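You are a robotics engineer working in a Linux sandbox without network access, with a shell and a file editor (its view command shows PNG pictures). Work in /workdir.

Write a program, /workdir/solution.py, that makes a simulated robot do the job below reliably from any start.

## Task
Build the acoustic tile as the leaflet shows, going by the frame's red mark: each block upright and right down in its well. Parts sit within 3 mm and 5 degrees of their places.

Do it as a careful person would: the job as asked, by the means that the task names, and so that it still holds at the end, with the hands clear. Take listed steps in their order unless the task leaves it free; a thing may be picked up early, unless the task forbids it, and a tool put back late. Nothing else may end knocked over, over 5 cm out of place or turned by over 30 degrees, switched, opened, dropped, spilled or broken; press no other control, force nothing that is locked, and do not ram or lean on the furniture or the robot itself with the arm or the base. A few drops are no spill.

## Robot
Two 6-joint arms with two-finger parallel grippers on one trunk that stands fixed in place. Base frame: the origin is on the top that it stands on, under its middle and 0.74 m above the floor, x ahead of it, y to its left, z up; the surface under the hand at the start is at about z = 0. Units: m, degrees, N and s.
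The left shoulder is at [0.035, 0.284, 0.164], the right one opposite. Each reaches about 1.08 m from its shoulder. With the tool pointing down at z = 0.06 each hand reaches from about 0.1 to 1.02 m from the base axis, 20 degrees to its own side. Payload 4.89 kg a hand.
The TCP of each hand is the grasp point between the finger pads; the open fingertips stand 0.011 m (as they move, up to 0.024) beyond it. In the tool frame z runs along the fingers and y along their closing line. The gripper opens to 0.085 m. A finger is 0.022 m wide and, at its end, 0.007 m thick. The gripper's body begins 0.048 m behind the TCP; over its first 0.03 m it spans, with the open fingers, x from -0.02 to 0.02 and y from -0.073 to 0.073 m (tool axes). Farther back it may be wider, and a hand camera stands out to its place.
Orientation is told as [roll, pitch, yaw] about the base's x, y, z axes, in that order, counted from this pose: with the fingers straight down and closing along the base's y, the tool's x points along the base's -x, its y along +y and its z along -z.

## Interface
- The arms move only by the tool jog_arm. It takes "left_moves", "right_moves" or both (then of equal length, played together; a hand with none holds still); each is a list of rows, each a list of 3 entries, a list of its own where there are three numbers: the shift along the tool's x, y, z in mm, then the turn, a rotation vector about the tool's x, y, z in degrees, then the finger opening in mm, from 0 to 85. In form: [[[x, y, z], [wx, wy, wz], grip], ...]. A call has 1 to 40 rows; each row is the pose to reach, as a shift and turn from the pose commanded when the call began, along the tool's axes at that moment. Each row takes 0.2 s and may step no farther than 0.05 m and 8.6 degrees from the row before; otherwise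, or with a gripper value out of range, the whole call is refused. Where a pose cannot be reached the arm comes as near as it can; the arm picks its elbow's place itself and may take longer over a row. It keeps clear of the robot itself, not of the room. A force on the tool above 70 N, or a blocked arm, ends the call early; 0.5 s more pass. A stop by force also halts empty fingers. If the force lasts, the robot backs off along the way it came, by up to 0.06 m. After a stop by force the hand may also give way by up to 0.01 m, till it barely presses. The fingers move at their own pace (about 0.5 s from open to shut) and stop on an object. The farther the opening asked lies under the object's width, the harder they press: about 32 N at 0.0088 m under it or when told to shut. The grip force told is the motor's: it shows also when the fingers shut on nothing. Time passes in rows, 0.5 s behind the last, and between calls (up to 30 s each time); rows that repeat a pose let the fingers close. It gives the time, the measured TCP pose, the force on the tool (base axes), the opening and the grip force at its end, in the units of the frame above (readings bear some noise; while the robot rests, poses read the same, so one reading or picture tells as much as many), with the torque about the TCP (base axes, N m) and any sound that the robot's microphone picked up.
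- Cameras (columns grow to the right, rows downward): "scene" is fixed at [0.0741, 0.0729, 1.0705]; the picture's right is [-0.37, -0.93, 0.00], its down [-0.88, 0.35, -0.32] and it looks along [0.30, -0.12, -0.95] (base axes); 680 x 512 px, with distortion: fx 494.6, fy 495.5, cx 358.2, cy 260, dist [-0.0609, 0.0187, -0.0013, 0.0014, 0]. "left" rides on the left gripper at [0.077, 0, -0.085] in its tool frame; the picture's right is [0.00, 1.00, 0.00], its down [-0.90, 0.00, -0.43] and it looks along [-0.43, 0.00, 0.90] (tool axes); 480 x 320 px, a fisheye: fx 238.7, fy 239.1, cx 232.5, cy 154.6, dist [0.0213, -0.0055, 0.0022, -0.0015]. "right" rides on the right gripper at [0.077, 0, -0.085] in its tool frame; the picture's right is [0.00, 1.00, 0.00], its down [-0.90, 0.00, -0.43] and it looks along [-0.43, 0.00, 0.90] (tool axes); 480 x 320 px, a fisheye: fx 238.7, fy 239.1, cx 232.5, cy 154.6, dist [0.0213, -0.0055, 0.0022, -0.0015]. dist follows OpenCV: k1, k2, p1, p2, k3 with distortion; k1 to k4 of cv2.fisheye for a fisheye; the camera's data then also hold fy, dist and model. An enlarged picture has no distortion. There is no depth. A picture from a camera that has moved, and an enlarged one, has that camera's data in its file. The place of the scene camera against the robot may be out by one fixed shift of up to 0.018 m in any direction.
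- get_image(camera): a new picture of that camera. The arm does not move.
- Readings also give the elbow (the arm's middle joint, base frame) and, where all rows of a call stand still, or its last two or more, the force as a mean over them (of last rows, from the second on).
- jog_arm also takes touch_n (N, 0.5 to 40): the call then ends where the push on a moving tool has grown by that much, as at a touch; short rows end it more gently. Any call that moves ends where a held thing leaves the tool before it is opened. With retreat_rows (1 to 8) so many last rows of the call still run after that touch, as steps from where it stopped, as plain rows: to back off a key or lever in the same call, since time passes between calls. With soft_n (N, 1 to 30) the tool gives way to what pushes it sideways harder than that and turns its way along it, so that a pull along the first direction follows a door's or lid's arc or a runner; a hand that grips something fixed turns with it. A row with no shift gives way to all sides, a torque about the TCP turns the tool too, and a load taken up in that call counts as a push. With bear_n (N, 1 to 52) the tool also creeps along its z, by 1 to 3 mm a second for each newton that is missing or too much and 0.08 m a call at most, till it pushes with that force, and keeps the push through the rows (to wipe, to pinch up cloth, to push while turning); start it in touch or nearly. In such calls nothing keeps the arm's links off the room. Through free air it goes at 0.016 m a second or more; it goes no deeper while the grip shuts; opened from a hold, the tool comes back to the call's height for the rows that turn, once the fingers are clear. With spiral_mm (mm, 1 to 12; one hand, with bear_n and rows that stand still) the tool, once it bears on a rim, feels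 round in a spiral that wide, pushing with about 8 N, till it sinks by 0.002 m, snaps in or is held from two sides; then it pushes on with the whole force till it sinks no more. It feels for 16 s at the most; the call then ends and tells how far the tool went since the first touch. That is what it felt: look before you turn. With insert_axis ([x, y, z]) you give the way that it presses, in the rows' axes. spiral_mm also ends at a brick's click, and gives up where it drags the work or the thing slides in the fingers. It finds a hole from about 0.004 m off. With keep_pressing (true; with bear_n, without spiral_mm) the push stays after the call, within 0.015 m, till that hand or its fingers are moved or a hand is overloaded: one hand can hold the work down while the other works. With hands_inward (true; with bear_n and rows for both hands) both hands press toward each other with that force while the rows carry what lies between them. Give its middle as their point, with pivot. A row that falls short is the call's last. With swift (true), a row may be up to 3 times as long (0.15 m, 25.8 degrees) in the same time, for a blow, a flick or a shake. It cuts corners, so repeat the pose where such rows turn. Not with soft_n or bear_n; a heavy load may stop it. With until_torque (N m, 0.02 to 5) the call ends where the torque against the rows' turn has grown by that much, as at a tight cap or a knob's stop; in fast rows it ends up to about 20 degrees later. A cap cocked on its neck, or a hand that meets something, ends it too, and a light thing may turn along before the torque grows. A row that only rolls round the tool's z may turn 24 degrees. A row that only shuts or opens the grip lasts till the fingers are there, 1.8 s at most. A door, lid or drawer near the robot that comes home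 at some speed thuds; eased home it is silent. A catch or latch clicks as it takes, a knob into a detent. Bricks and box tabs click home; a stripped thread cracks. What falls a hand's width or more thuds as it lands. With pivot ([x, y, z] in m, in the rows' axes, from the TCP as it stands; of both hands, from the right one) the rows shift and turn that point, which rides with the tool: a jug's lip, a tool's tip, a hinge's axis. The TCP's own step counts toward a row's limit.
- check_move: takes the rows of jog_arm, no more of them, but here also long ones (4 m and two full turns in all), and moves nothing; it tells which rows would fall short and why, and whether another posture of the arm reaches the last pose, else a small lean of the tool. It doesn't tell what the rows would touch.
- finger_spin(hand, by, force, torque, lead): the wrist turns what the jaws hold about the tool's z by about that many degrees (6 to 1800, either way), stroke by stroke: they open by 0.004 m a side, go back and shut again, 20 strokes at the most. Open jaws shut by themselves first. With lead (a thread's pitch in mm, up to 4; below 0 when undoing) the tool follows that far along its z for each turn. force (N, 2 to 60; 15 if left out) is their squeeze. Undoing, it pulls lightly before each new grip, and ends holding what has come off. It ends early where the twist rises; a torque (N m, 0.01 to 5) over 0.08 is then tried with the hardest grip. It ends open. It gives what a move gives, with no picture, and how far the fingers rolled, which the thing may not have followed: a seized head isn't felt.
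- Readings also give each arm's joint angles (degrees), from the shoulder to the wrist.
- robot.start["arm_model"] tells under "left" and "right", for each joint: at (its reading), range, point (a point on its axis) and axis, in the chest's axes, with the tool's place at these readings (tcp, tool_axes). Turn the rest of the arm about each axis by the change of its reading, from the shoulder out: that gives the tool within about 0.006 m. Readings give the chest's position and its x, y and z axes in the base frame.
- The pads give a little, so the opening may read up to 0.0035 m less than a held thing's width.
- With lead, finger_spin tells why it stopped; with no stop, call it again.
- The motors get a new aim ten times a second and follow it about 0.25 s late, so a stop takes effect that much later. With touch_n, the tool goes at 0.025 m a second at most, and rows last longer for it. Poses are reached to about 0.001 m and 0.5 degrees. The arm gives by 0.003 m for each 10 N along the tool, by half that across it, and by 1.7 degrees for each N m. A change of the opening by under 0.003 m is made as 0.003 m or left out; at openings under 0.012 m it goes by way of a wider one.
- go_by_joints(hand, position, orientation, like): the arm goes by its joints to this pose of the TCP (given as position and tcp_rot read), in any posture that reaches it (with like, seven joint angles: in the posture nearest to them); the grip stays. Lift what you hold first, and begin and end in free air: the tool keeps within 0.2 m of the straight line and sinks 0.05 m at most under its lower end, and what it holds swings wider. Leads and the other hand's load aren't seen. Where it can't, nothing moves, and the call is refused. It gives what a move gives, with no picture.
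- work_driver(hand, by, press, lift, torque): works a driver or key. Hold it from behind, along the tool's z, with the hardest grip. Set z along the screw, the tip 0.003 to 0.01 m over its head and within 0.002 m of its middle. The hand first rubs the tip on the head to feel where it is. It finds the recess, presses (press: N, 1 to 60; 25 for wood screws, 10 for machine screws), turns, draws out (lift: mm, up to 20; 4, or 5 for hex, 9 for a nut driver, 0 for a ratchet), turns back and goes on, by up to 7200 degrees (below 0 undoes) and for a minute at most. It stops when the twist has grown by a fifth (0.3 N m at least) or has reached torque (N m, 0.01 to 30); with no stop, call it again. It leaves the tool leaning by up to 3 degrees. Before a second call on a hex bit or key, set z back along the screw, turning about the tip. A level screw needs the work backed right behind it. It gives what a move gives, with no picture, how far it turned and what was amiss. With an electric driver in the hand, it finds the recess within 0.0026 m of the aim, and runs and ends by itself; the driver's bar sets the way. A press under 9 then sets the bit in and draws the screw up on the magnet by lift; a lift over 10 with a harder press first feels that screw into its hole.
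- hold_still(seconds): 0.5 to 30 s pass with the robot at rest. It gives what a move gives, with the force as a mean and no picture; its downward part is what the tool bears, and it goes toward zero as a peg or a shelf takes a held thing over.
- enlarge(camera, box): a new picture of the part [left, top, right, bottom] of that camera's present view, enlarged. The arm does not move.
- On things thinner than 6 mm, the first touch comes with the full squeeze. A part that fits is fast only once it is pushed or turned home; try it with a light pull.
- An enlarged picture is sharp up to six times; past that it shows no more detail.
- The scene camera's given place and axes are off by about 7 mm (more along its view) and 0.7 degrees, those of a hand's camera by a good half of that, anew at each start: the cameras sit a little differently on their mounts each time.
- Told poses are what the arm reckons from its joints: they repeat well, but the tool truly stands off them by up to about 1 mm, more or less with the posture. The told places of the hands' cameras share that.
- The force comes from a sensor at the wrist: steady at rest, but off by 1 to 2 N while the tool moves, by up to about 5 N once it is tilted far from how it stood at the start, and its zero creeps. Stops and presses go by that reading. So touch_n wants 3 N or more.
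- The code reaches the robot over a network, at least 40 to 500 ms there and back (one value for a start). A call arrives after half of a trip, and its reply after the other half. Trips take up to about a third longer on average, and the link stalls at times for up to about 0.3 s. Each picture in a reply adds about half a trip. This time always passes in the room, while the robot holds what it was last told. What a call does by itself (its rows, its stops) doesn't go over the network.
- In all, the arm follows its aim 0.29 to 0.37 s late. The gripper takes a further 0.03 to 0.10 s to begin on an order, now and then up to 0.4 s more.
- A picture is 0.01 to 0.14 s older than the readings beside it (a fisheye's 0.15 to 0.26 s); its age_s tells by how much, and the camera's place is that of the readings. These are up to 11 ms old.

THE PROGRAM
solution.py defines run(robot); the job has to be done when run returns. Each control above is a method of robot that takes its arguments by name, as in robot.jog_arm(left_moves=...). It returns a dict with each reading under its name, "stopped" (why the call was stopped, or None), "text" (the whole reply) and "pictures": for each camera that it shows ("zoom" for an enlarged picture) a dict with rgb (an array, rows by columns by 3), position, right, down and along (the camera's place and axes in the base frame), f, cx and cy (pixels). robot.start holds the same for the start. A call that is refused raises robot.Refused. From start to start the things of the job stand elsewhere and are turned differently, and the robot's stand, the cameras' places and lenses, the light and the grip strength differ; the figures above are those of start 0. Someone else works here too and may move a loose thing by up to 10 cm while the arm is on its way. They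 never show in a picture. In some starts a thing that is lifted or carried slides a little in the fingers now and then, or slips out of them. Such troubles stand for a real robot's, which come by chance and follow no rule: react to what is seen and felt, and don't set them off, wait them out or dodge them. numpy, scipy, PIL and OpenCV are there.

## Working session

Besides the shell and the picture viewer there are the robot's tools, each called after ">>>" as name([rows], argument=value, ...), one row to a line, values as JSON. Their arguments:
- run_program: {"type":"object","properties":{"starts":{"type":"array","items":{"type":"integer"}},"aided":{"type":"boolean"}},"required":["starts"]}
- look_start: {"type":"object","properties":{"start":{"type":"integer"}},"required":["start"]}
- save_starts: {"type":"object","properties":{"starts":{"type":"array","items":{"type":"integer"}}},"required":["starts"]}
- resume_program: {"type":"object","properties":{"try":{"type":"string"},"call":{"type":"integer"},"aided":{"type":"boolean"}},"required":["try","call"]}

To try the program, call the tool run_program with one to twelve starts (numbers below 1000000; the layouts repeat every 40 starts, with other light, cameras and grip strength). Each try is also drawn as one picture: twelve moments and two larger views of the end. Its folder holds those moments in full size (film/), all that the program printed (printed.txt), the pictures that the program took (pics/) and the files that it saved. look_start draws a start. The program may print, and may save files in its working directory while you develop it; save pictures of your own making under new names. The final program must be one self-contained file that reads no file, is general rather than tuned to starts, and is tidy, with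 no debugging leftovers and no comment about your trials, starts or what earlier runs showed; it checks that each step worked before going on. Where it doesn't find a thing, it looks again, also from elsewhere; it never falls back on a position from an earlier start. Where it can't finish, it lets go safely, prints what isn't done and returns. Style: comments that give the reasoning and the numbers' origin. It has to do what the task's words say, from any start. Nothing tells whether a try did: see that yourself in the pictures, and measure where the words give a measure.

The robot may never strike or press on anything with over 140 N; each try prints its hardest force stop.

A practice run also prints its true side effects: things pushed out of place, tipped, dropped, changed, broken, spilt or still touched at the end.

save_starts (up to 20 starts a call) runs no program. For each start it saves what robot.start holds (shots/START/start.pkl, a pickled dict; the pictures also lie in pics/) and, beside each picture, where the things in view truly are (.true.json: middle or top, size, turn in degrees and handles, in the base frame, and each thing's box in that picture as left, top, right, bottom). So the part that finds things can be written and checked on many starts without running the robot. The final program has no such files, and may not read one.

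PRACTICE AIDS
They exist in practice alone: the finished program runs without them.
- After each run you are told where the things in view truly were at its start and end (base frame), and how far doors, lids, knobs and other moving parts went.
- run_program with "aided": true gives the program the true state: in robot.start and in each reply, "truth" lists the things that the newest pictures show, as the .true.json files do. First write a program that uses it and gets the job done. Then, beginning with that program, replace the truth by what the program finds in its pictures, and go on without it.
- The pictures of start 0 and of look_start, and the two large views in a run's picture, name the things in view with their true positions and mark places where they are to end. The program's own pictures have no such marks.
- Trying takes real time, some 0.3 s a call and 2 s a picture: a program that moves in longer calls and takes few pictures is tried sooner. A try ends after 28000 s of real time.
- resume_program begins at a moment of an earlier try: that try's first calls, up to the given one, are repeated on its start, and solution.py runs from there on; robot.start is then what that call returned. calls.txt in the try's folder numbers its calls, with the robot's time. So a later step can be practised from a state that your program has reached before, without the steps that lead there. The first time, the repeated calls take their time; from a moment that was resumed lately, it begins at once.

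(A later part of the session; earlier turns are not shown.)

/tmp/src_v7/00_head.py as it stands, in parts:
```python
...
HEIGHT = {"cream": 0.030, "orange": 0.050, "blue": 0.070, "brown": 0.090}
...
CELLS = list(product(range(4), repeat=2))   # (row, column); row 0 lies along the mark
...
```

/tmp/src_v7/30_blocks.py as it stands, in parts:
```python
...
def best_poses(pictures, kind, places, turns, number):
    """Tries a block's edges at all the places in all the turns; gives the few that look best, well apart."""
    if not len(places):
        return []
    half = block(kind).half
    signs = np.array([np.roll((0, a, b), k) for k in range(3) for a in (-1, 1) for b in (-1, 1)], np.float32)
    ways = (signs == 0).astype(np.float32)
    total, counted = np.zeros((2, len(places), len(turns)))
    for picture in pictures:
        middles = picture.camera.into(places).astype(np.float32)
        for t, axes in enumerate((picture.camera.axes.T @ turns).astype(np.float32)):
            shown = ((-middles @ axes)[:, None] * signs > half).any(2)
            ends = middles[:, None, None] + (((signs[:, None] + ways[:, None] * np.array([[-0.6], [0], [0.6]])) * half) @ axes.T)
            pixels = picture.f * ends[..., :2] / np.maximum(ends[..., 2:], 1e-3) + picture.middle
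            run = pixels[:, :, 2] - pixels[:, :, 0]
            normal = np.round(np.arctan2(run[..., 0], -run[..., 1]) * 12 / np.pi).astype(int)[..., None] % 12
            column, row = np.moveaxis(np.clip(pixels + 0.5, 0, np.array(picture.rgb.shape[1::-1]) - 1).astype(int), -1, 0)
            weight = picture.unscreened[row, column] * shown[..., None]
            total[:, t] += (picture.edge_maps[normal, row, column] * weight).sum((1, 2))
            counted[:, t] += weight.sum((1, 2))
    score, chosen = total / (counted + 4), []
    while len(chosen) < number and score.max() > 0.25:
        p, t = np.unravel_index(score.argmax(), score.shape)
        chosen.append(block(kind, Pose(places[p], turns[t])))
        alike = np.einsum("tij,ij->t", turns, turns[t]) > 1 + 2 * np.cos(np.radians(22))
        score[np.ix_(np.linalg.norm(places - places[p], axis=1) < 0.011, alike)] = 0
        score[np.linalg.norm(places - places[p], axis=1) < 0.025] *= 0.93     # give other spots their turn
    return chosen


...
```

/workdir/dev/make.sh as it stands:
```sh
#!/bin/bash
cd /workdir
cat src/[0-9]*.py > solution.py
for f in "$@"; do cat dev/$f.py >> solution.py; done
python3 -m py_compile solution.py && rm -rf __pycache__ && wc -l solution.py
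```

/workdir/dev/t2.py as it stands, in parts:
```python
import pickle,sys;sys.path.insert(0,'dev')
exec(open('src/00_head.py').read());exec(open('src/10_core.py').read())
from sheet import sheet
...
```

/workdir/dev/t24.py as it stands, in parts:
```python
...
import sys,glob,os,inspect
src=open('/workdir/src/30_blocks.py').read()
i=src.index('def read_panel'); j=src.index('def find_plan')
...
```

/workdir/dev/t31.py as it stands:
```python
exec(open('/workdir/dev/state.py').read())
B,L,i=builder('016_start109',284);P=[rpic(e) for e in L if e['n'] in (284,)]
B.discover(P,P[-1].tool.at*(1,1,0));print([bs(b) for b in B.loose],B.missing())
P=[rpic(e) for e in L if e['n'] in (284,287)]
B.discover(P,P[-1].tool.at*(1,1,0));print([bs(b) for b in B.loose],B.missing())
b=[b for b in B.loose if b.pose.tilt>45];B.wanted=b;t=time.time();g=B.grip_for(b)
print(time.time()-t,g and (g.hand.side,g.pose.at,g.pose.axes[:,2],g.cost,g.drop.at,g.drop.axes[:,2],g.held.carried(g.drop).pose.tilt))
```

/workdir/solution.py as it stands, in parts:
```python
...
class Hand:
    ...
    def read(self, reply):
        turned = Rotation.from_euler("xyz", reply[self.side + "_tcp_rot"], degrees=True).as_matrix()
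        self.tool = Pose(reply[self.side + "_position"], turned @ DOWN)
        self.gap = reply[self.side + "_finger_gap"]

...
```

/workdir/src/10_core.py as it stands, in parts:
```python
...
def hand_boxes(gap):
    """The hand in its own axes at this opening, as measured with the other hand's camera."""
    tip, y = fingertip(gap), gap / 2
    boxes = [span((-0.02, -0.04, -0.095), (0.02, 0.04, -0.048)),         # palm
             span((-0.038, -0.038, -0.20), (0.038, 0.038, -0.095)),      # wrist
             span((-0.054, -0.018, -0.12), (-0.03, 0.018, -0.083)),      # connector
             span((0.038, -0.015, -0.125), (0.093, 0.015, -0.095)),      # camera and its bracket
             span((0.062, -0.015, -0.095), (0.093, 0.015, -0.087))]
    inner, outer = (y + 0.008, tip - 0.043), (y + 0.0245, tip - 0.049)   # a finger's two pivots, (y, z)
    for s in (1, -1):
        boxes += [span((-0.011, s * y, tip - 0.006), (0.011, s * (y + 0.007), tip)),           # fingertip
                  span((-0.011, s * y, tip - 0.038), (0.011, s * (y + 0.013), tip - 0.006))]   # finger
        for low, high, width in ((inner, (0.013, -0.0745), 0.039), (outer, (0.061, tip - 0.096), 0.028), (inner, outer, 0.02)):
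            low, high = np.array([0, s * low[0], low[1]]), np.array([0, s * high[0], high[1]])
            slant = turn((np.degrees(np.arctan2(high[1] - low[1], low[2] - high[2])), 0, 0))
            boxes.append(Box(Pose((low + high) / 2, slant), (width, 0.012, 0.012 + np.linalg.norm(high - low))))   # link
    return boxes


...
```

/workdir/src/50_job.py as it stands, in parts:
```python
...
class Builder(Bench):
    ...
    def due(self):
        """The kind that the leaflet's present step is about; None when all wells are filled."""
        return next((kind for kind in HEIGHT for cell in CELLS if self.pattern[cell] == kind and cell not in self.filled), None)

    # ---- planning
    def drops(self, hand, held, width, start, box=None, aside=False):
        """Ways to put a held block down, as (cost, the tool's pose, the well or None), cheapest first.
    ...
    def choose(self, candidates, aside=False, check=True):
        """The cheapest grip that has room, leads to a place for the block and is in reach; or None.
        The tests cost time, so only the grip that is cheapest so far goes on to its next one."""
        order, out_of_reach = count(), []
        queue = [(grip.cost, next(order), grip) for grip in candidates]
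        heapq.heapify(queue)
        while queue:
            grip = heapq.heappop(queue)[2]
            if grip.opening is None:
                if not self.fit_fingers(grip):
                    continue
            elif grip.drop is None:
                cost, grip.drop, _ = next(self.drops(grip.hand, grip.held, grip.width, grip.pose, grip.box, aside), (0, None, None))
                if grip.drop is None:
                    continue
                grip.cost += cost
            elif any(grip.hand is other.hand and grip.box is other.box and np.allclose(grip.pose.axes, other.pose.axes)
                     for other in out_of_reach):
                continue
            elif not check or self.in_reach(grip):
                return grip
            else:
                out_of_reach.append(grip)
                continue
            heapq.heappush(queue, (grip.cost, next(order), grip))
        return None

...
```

```bash
cd /workdir && python3 dev/odd.py 017 016_start118 016_start121 016_start103 016_start130 016_start112 016_start115 016_start124 016_start127 016_start39 | grep -v "discover . [0-9.]*s \[\] \[\]" | grep -v "would fall\|SOUND\|SEARCH \[\|  SLIPPED" | cut -c1-150 | head -130
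```

```text
== 016_start103
[ 118.6 #65] FORCED SLIP at [339.2, 310.3, 159.9] cream
[ 121.6 #69]   discover 1 0.3s ['cream@[341.4, 310.2, 17.8] tilt0.0 yaw2 ERR[-0.6, 0.2, -2.2] truetilt 0'] []
[ 310.8 #173] FORCED SLIP at [262.6, 230.3, 164.7] orange
[ 313.9 #177]   discover 1 0.4s ['orange@[261.8, 230.1, 27.9] tilt0.0 yaw-5 ERR[-0.2, 0.1, -2.1] truetilt 0'] []
[ 397.2 #225] FORCED SLIP at [351.0, 148.7, 185.7] blue
[ 405.6 #232]   discover 2 2.3s ['blue@[347.7, 134.4, 33.6] tilt61.5 yaw0 ERR[-1.3, 0.4, -0.4] truetilt 61'] []
[ 445.7 #247]   lowered [-0.9, 0.1, 9.2] 0.5 [-1.0, -0.9, -2.5] 0.04
[ 567.3 #318] FORCED SLIP at [381.0, -222.1, 205.2] brown
[ 576.0 #325]   discover 2 2.2s ['brown@[381.5, -324.2, 24.2] tilt89.8 yaw172 ERR[-0.5, 0.8, -0.8] truetilt 90'] []
[ 733.2 #401]   let go; None brown@[339.6, -389.6, 50.0] tilt0.0 yaw-180 filled 15 loose 1
== 016_start112
[ 109.4 #66] FORCED SLIP at [320.1, 84.5, 160.2] cream
[ 117.2 #73]   discover 2 0.4s ['cream@[301.4, 129.2, 15.7] tilt0.0 yaw6 ERR[-0.6, -0.8, 0.7] truetilt 0'] []
[ 248.2 #157] FORCED SLIP at [338.9, -390.1, 176.6] orange
[ 250.7 #161]   discover 1 0.3s ['orange@[341.0, -395.0, 28.1] tilt0.0 yaw1 ERR[-0.0, -0.0, -1.9] truetilt 0'] []
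[ 418.7 #264] FORCED SLIP at [340.1, 229.0, 109.1] blue
[ 421.1 #268]   discover 1 0.9s ['blue@[339.4, 228.1, 37.6] tilt0.0 yaw-1 ERR[0.4, -0.9, -2.4] truetilt 0'] []
[ 491.5 #315] FORCED SLIP at [409.1, 72.9, 206.1] brown
[ 536.1 #343]   discover 1 0.4s ['brown@[384.3, 208.6, 23.1] tilt90.0 yaw118 ERR[-0.7, 1.6, -5.9] truetilt 94'] []
[ 663.3 #409]   held moved [-1.0, -0.1, 1.2] turn 1.4 merit 1.00 in tool [22.5, -0.1, 39.1] ERR[-0.4, -2.7, 0.6] truetilt 178
== 016_start115
[ 187.1 #103] FORCED SLIP at [399.7, -39.6, 160.6] cream
[ 195.1 #110]   discover 2 2.6s ['cream@[387.7, -74.4, 44.2] tilt1.7 yaw-90 ERR[-1.3, 0.6, -0.8] truetilt 1'] []
[ 244.8 #140] FORCED SLIP at [261.1, -229.4, 118.5] orange
[ 247.7 #144]   discover 1 0.5s ['orange@[260.6, -228.5, 27.8] tilt0.0 yaw-2 ERR[-1.4, 1.5, -2.2] truetilt 0'] []
[ 394.4 #231] FORCED SLIP at [345.7, 181.7, 185.7] blue
[ 397.2 #235]   discover 1 0.5s ['blue@[343.0, 228.1, 38.3] tilt0.0 yaw-4 ERR[0.0, 1.1, -1.7] truetilt 0'] []
[ 634.7 #376] FORCED SLIP at [433.1, 383.1, 205.3] brown
[ 638.5 #380]   discover 1 0.5s ['brown@[434.0, 383.5, 47.4] tilt0.0 yaw68 ERR[1.0, 0.5, -2.6] truetilt 0'] []
== 016_start118
[ 138.0 #64] FORCED SLIP at [316.3, 166.2, 90.5] cream
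[ 148.2 #71]   discover 2 2.5s ['cream@[321.2, 166.9, 41.8] tilt30.8 yaw178 ERR[0.2, -0.1, -1.2] truetilt 32'] []
[ 294.1 #140] FORCED SLIP at [292.1, -81.7, 165.0] orange
[ 297.9 #144]   discover 1 0.3s ['orange@[273.0, -114.0, 28.2] tilt0.0 yaw86 ERR[-1.0, -1.0, -1.8] truetilt 0'] []
[ 503.4 #247] FORCED SLIP at [337.2, 176.2, 197.1] blue
[ 513.1 #254]   discover 2 2.7s ['blue@[249.6, 167.6, 50.7] tilt88.5 yaw-163 ERR[-0.4, -0.4, 0.7] truetilt 91'] []
[ 571.5 #280]   let go; None blue@[262.2, -131.1, 40.0] tilt0.0 yaw-180 filled 9 loose 7
[ 664.9 #328] STOP stopped in row 7 (right hand): the held thing left the tool; the commanded pose is now the measured one [0.2751, -0.0623, 0.1971] [
[ 671.1 #332]   discover 1 0.7s ['blue@[263.2, -100.8, 38.0] tilt0.0 yaw0 ERR[-0.8, -1.8, -2.0] truetilt 180'] []
[ 767.4 #380] FORCED SLIP at [364.3, 58.2, 215.4] brown
[ 803.4 #395]   discover 1 0.3s ['brown@[436.0, -151.5, 23.5] tilt90.0 yaw99 ERR[0.0, -0.5, -1.5] truetilt 90'] []
[ 914.0 #441]   held moved [3.0, 1.3, 1.2] turn 0.1 merit 1.00 in tool [3.2, 1.3, 24.7] ERR[-1.7, -0.8, -0.4] truetilt 179
[ 925.1 #447]   let go; None brown@[416.8, -131.5, 50.0] tilt0.0 yaw91 filled 15 loose 1
== 016_start121
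[  93.2 #45] FORCED SLIP at [275.7, -70.6, 161.6] cream
[ 103.0 #52]   discover 2 2.8s ['cream@[270.5, -111.2, 20.9] tilt23.4 yaw178 ERR[-1.5, -0.2, -0.1] truetilt 24'] []
[ 170.0 #82] STOP stopped in row 7 (left hand): the held thing left the tool; the commanded pose is now the measured one [0.3332, 0.2911, 0.1606] [0.2
[ 173.7 #86]   discover 1 0.4s ['cream@[321.8, 330.4, 18.0] tilt0.0 yaw24 ERR[-0.2, -0.6, -2.0] truetilt 0'] []
[ 343.6 #170] FORCED SLIP at [338.2, -321.3, 176.9] orange
[ 347.3 #174]   discover 1 0.4s ['orange@[340.4, -339.8, 28.0] tilt0.0 yaw95 ERR[-1.6, -0.8, -2.0] truetilt 0'] []
[ 407.1 #203]   held moved [0.2, 0.1, 3.0] turn 0.1 merit 1.00 in tool [0.2, 0.1, 22.1] ERR[-0.2, 0.1, -0.1] truetilt 0
[ 446.3 #221]   held moved [0.2, 0.3, 3.1] turn 0.2 merit 1.00 in tool [0.6, 0.3, 34.0] ERR[-0.1, -0.4, -0.5] truetilt 0
[ 480.6 #238] FORCED SLIP at [392.0, -69.3, 185.5] blue
[ 490.2 #245]   discover 2 2.9s ['blue@[368.9, -142.9, 28.8] tilt83.0 yaw14 ERR[-1.1, 0.1, -0.2] truetilt 97'] []
[ 499.6 #248]   GONE ['blue@[417.0, -180.6, 38.7] tilt0.0 yaw5']
[ 499.6 #248]   PICK FAILED 0.056
[ 503.2 #251]   discover 1 0.5s ['blue@[424.7, -187.8, 38.1] tilt0.0 yaw2 ERR[-0.3, 0.2, -1.9] truetilt 0'] []
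[ 537.8 #268]   lowered [0.0, -0.0, 9.9] 0.4 [0.8, -1.2, -0.2] 0.04
[ 598.4 #299] STOP stopped in row 5 (left hand): the held thing left the tool; the commanded pose is now the measured one [0.4155, 0.3587, 0.1956] [-0
[ 602.2 #303]   discover 1 0.4s ['blue@[402.3, 369.3, 38.4] tilt0.0 yaw84 ERR[0.3, -0.7, -1.6] truetilt 0'] []
[ 621.4 #314]   held moved [0.1, -0.0, 3.8] turn 0.3 merit 1.00 in tool [0.2, -0.0, 45.0] ERR[-0.3, -0.5, -1.0] truetilt 0
[ 748.7 #371] FORCED SLIP at [380.8, -101.5, 215.4] brown
[ 758.5 #378]   discover 2 2.3s ['brown@[305.9, -198.5, 27.4] tilt75.3 yaw-31 ERR[-0.1, 4.5, 2.4] truetilt 90'] []
[ 861.4 #422] SHORT [-7.1, -14.2, 38.5] clock: 861.4
[ 864.2 #424]   PICK FAILED 0.0563
[ 869.1 #427]   discover 1 0.3s ['brown@[305.6, -203.2, 23.5] tilt90.0 yaw63 ERR[-0.4, -0.2, -1.5] truetilt 90'] []
[ 915.7 #446]   let go; None brown@[339.3, -180.0, 50.0] tilt0.0 yaw90 filled 15 loose 1
== 016_start124
[ 110.3 #65] FORCED SLIP at [318.4, 15.9, 159.6] cream
[ 118.0 #72]   discover 2 1.9s ['cream@[257.1, -57.6, 44.3] tilt0.5 yaw179 ERR[-0.9, 0.4, -0.7] truetilt 1'] []
[ 199.0 #121]   held moved [0.5, -0.7, 4.4] turn 0.6 merit 0.95 in tool [0.2, -0.7, 29.0] ERR[-0.3, -0.5, 0.0] truetilt 1
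[ 254.6 #158] FORCED SLIP at [339.9, -440.1, 161.3] orange
[ 257.1 #162]   discover 1 0.4s ['orange@[339.4, -442.4, 27.6] tilt0.0 yaw4 ERR[0.4, -0.4, -2.4] truetilt 0'] []
[ 342.0 #209] STOP stopped in row 12 (right hand): the held thing left the tool; the commanded pose is now the measured one [0.324, -0.2173, 0.1761] [
[ 347.8 #213]   discover 1 0.3s ['orange@[324.0, -276.8, 28.1] tilt0.0 yaw42 ERR[-0.0, -0.8, -1.9] truetilt 0'] []
[ 390.1 #241] FORCED SLIP at [339.7, -360.6, 137.5] blue
[ 392.7 #245]   discover 1 0.5s ['blue@[340.0, -359.6, 38.4] tilt0.0 yaw-0 ERR[1.0, -0.6, -1.6] truetilt 0'] []
[ 611.5 #382] FORCED SLIP at [362.1, -73.1, 214.6] brown
[ 620.0 #389]   discover 2 3.8s ['brown@[372.6, -73.8, 65.7] tilt20.5 yaw89 ERR[-1.4, -0.8, 0.7] truetilt 19'] []
== 016_start127
[ 184.8 #103] FORCED SLIP at [355.9, -77.0, 160.3] cream
[ 187.6 #107]   discover 1 0.4s ['cream@[344.3, -114.0, 17.8] tilt0.0 yaw6 ERR[-1.7, 1.0, -2.2] truetilt 0'] []
[ 261.1 #152] FORCED SLIP at [332.5, -160.2, 177.1] orange
[ 269.1 #159]   discover 2 3.1s ['orange@[332.6, -200.4, 99.4] tilt1.0 yaw-177 ERR[-1.4, 1.6, -0.6] truetilt 0'] []
[ 468.4 #278] FORCED SLIP at [416.8, -128.2, 151.3] blue
[ 471.2 #282]   discover 1 0.3s ['blue@[416.9, -127.4, 37.6] tilt0.0 yaw94 ERR[-0.1, 1.6, -2.4] truetilt 0'] []
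[ 489.7 #293]   held moved [0.4, -0.2, -3.1] turn 0.6 merit 0.96 in tool [0.7, -0.2, 38.2] ERR[0.3, 1.8, 1.4] truetilt 0
[ 552.6 #330] FORCED SLIP at [362.0, 79.2, 215.7] brown
[ 563.2 #335]   discover 1 0.4s [] [(2, 1)]
== 016_start130
[ 182.5 #95] STOP stopped in row 19 (right hand): touch's li [0.3397, -0.2315, 0.056] [0.5, -2.0, 1.8] 0.0486
[ 185.0 #97]   PICK FAILED 0.0486
[ 187.4 #100]   discover 1 0.4s ['cream@[317.7, -211.5, 18.2] tilt0.0 yaw1 ERR[0.7, -1.5, -1.8] truetilt 0'] []
[ 207.3 #111] FORCED SLIP at [406.4, -22.2, 153.7] cream
[ 215.9 #118]   discover 2 2.3s ['cream@[394.7, -49.5, 44.5] tilt0.2 yaw179 ERR[-0.3, -1.5, -0.5] truetilt 1'] []
[ 266.9 #147] FORCED SLIP at [263.2, -230.7, 88.3] orange
[ 270.4 #151]   discover 1 0.2s ['orange@[262.8, -231.9, 28.0] tilt0.0 yaw-4 ERR[0.8, -1.9, -2.0] truetilt 0'] []
[ 493.6 #275] FORCED SLIP at [392.4, -119.7, 186.2] blue
[ 502.0 #282]   discover 2 2.5s ['blue@[380.0, -127.0, 36.0] tilt43.9 yaw-174 ERR[0.0, -1.0, -2.0] truetilt 45'] []
[ 663.4 #367] FORCED SLIP at [414.5, 177.5, 215.3] brown
[ 680.9 #378]   discover 1 0.4s ['brown@[401.4, 312.6, 23.5] tilt90.0 yaw100 ERR[-0.6, 0.6, -1.5] truetilt 90'] []
== 016_start39
[ 134.9 #84] FORCED SLIP at [312.5, 224.6, 162.5] cream
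[ 137.8 #88]   GONE ['orange@[263.0, 229.2, 28.0] tilt0.0 yaw-2']
[ 137.8 #88]   discover 1 0.7s ['orange@[252.6, 222.3, 27.8] tilt0.0 yaw5 ERR[-0.4, 0.3, -2.2] truetilt 0', 'cream@[325.9, 291.3, 18.2] tilt0.0 yaw44 
[ 183.7 #113] STOP stopped in row 19 (right hand): touch's li [0.3405, -0.2301, 0.056] [0.1, -0.4, 2.0] 0.049
[ 185.9 #115]   PICK FAILED 0.049
[ 187.9 #118]   discover 1 0.4s ['cream@[319.9, -207.9, 18.0] tilt0.0 yaw9 ERR[0.9, 0.1, -2.0] truetilt 0'] []
[ 230.3 #146]   held moved [-0.1, -0.0, -1.2] turn 0.1 merit 1.00 in tool [0.8, -0.0, 17.7] ERR[100.7, 163.4, 66.9] truetilt 0
[ 293.9 #184] FORCED SLIP at [273.6, 21.9, 135.5] orange
[ 301.2 #191]   discover 2 3.2s ['orange@[275.5, 27.7, 49.8] tilt22.3 yaw177 ERR[-1.5, -0.3, 0.8] truetilt 21'] []
[ 463.6 #297] FORCED SLIP at [325.4, -96.4, 196.4] blue
[ 466.1 #301]   discover 1 0.5s ['blue@[342.8, -121.5, 36.6] tilt0.0 yaw2 ERR[-0.2, 1.5, 1.6] truetilt 0'] []
[ 508.5 #329] FORCED SLIP at [417.5, -309.8, 190.2] brown
[ 516.3 #336]   discover 2 2.5s ['brown@[445.1, -204.0, 28.7] tilt85.2 yaw104 ERR[0.1, 1.0, -0.3] truetilt 85'] []
[ 646.3 #406]   held moved [0.8, -0.7, 0.5] turn 0.1 merit 1.00 in tool [-23.0, -0.7, 3.5] ERR[1.1, 2.8, -1.3] truetilt 1
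[ 654.7 #412]   let go; None brown@[418.2, -228.9, 50.0] tilt0.0 yaw-180 filled 15 loose 1
== 017_start109
[ 482.9 #4]   discover 1 0.4s ['blue@[162.2, 331.6, 22.3] tilt90.0 yaw103 ERR[-0.8, -1.4, 2.3] truetilt 90'] []
[ 585.5 #57]   let go; None blue@[417.3, -230.0, 40.0] tilt0.0 yaw-90 filled 11 loose 5
[ 701.5 #126]   held moved [0.1, 0.1, 5.0] turn 0.1 merit 1.00 in tool [-0.2, 0.1, 44.6] ERR[-0.5, 0.4, -0.3] truetilt 0
```

```bash
cd /workdir && cp -r src /tmp/src_v8 && dev/make.sh && (python3 -m pyflakes solution.py; python3 -m pycodestyle --max-line-length=130 solution.py | head) 2>&1 | head -20; awk 'length>124{print FILENAME": "FNR": "length}' solution.py; grep -n "truth\|open(\|pickle\|DEV\|trial\|print(" solution.py; python3 - <<'E'
import ast,re
s=open('/workdir/solution.py').read();t=ast.parse(s)
names=[n.name for n in ast.walk(t) if isinstance(n,(ast.FunctionDef,ast.ClassDef))]+[x.id for n in t.body if isinstance(n,ast.Assign) for tt in n.targets for x in ast.walk(tt) if isinstance(x,ast.Name)]
print('unused:',[n for n in names if len(re.findall(r'\b'+n+r'\b',s))<2])
E
```

```text
1408 solution.py
python3.13: No module named pyflakes
python3.13: No module named pycodestyle
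solution.py: 202: 127
solution.py: 584: 129
solution.py: 1111: 128
solution.py: 1179: 132
1400:        print("The tile is built: all 16 blocks were seen upright and right down in their wells.")
1404:        print(f"Not finished: {trouble}. Still to do (rows from the red mark, columns from the right): {'; '.join(empty)}.")
1408:        print(f"The hands could not be taken clear: {trouble}")
unused: ['__matmul__']
```

```bash
cd /workdir && python3 - <<'E'
def sub(p,old,new):
    s=open(p).read(); assert s.count(old)==1,(p,old,s.count(old)); open(p,'w').write(s.replace(old,new))
sub('src/10_core.py','''        for low, high, width in ((inner, (0.013, -0.0745), 0.039), (outer, (0.061, tip - 0.096), 0.028), (inner, outer, 0.02)):
''','''        links = (inner, (0.013, -0.0745), 0.039), (outer, (0.061, tip - 0.096), 0.028), (inner, outer, 0.02)
        for low, high, width in links:
''')
sub('src/10_core.py','''0.012 + np.linalg.norm(high - low))))   # link''','''0.012 + np.linalg.norm(high - low))))''')
sub('src/30_blocks.py','''    ways = (signs == 0).astype(np.float32)
''','''    spots = (signs[:, None] + (signs == 0)[:, None] * np.array([[-0.6], [0], [0.6]])) * half     # three on each edge
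''')
sub('src/30_blocks.py','''            ends = middles[:, None, None] + (((signs[:, None] + ways[:, None] * np.array([[-0.6], [0], [0.6]])) * half) @ axes.T)
''','''            ends = middles[:, None, None] + spots @ axes.T
''')
sub('src/50_job.py','''        return next((kind for kind in HEIGHT for cell in CELLS if self.pattern[cell] == kind and cell not in self.filled), None)
''','''        to_do = [self.pattern[cell] for cell in CELLS if cell not in self.filled]
        return next((kind for kind in HEIGHT if kind in to_do), None)
''')
sub('src/50_job.py','''                cost, grip.drop, _ = next(self.drops(grip.hand, grip.held, grip.width, grip.pose, grip.box, aside), (0, None, None))
''','''                drops = self.drops(grip.hand, grip.held, grip.width, grip.pose, grip.box, aside)
                cost, grip.drop, _ = next(drops, (0, None, None))
''')
E
dev/make.sh && python3 dev/t28.py 015_start29 [321,324] brown anyhow [0.387,-0.136,0.036] | head -2 && python3 dev/t31.py | tail -1; cp -r src /tmp/src_v9
```

```text
1411 solution.py
['brown']
['brown@[387.0, -136.0, 36.0] tilt 66']
4.8544392585754395 ('left', array([0.16882464, 0.30208202, 0.03773958]), array([-0.12273043,  0.54555838, -0.82903757]), np.float64(8.39935760527091), array([ 0.3917125 , -0.06722957,  0.08149385]), array([ 0.82903723, -0.0007576 , -0.5591929 ]), np.float64(1.2074182697257333e-06))
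```

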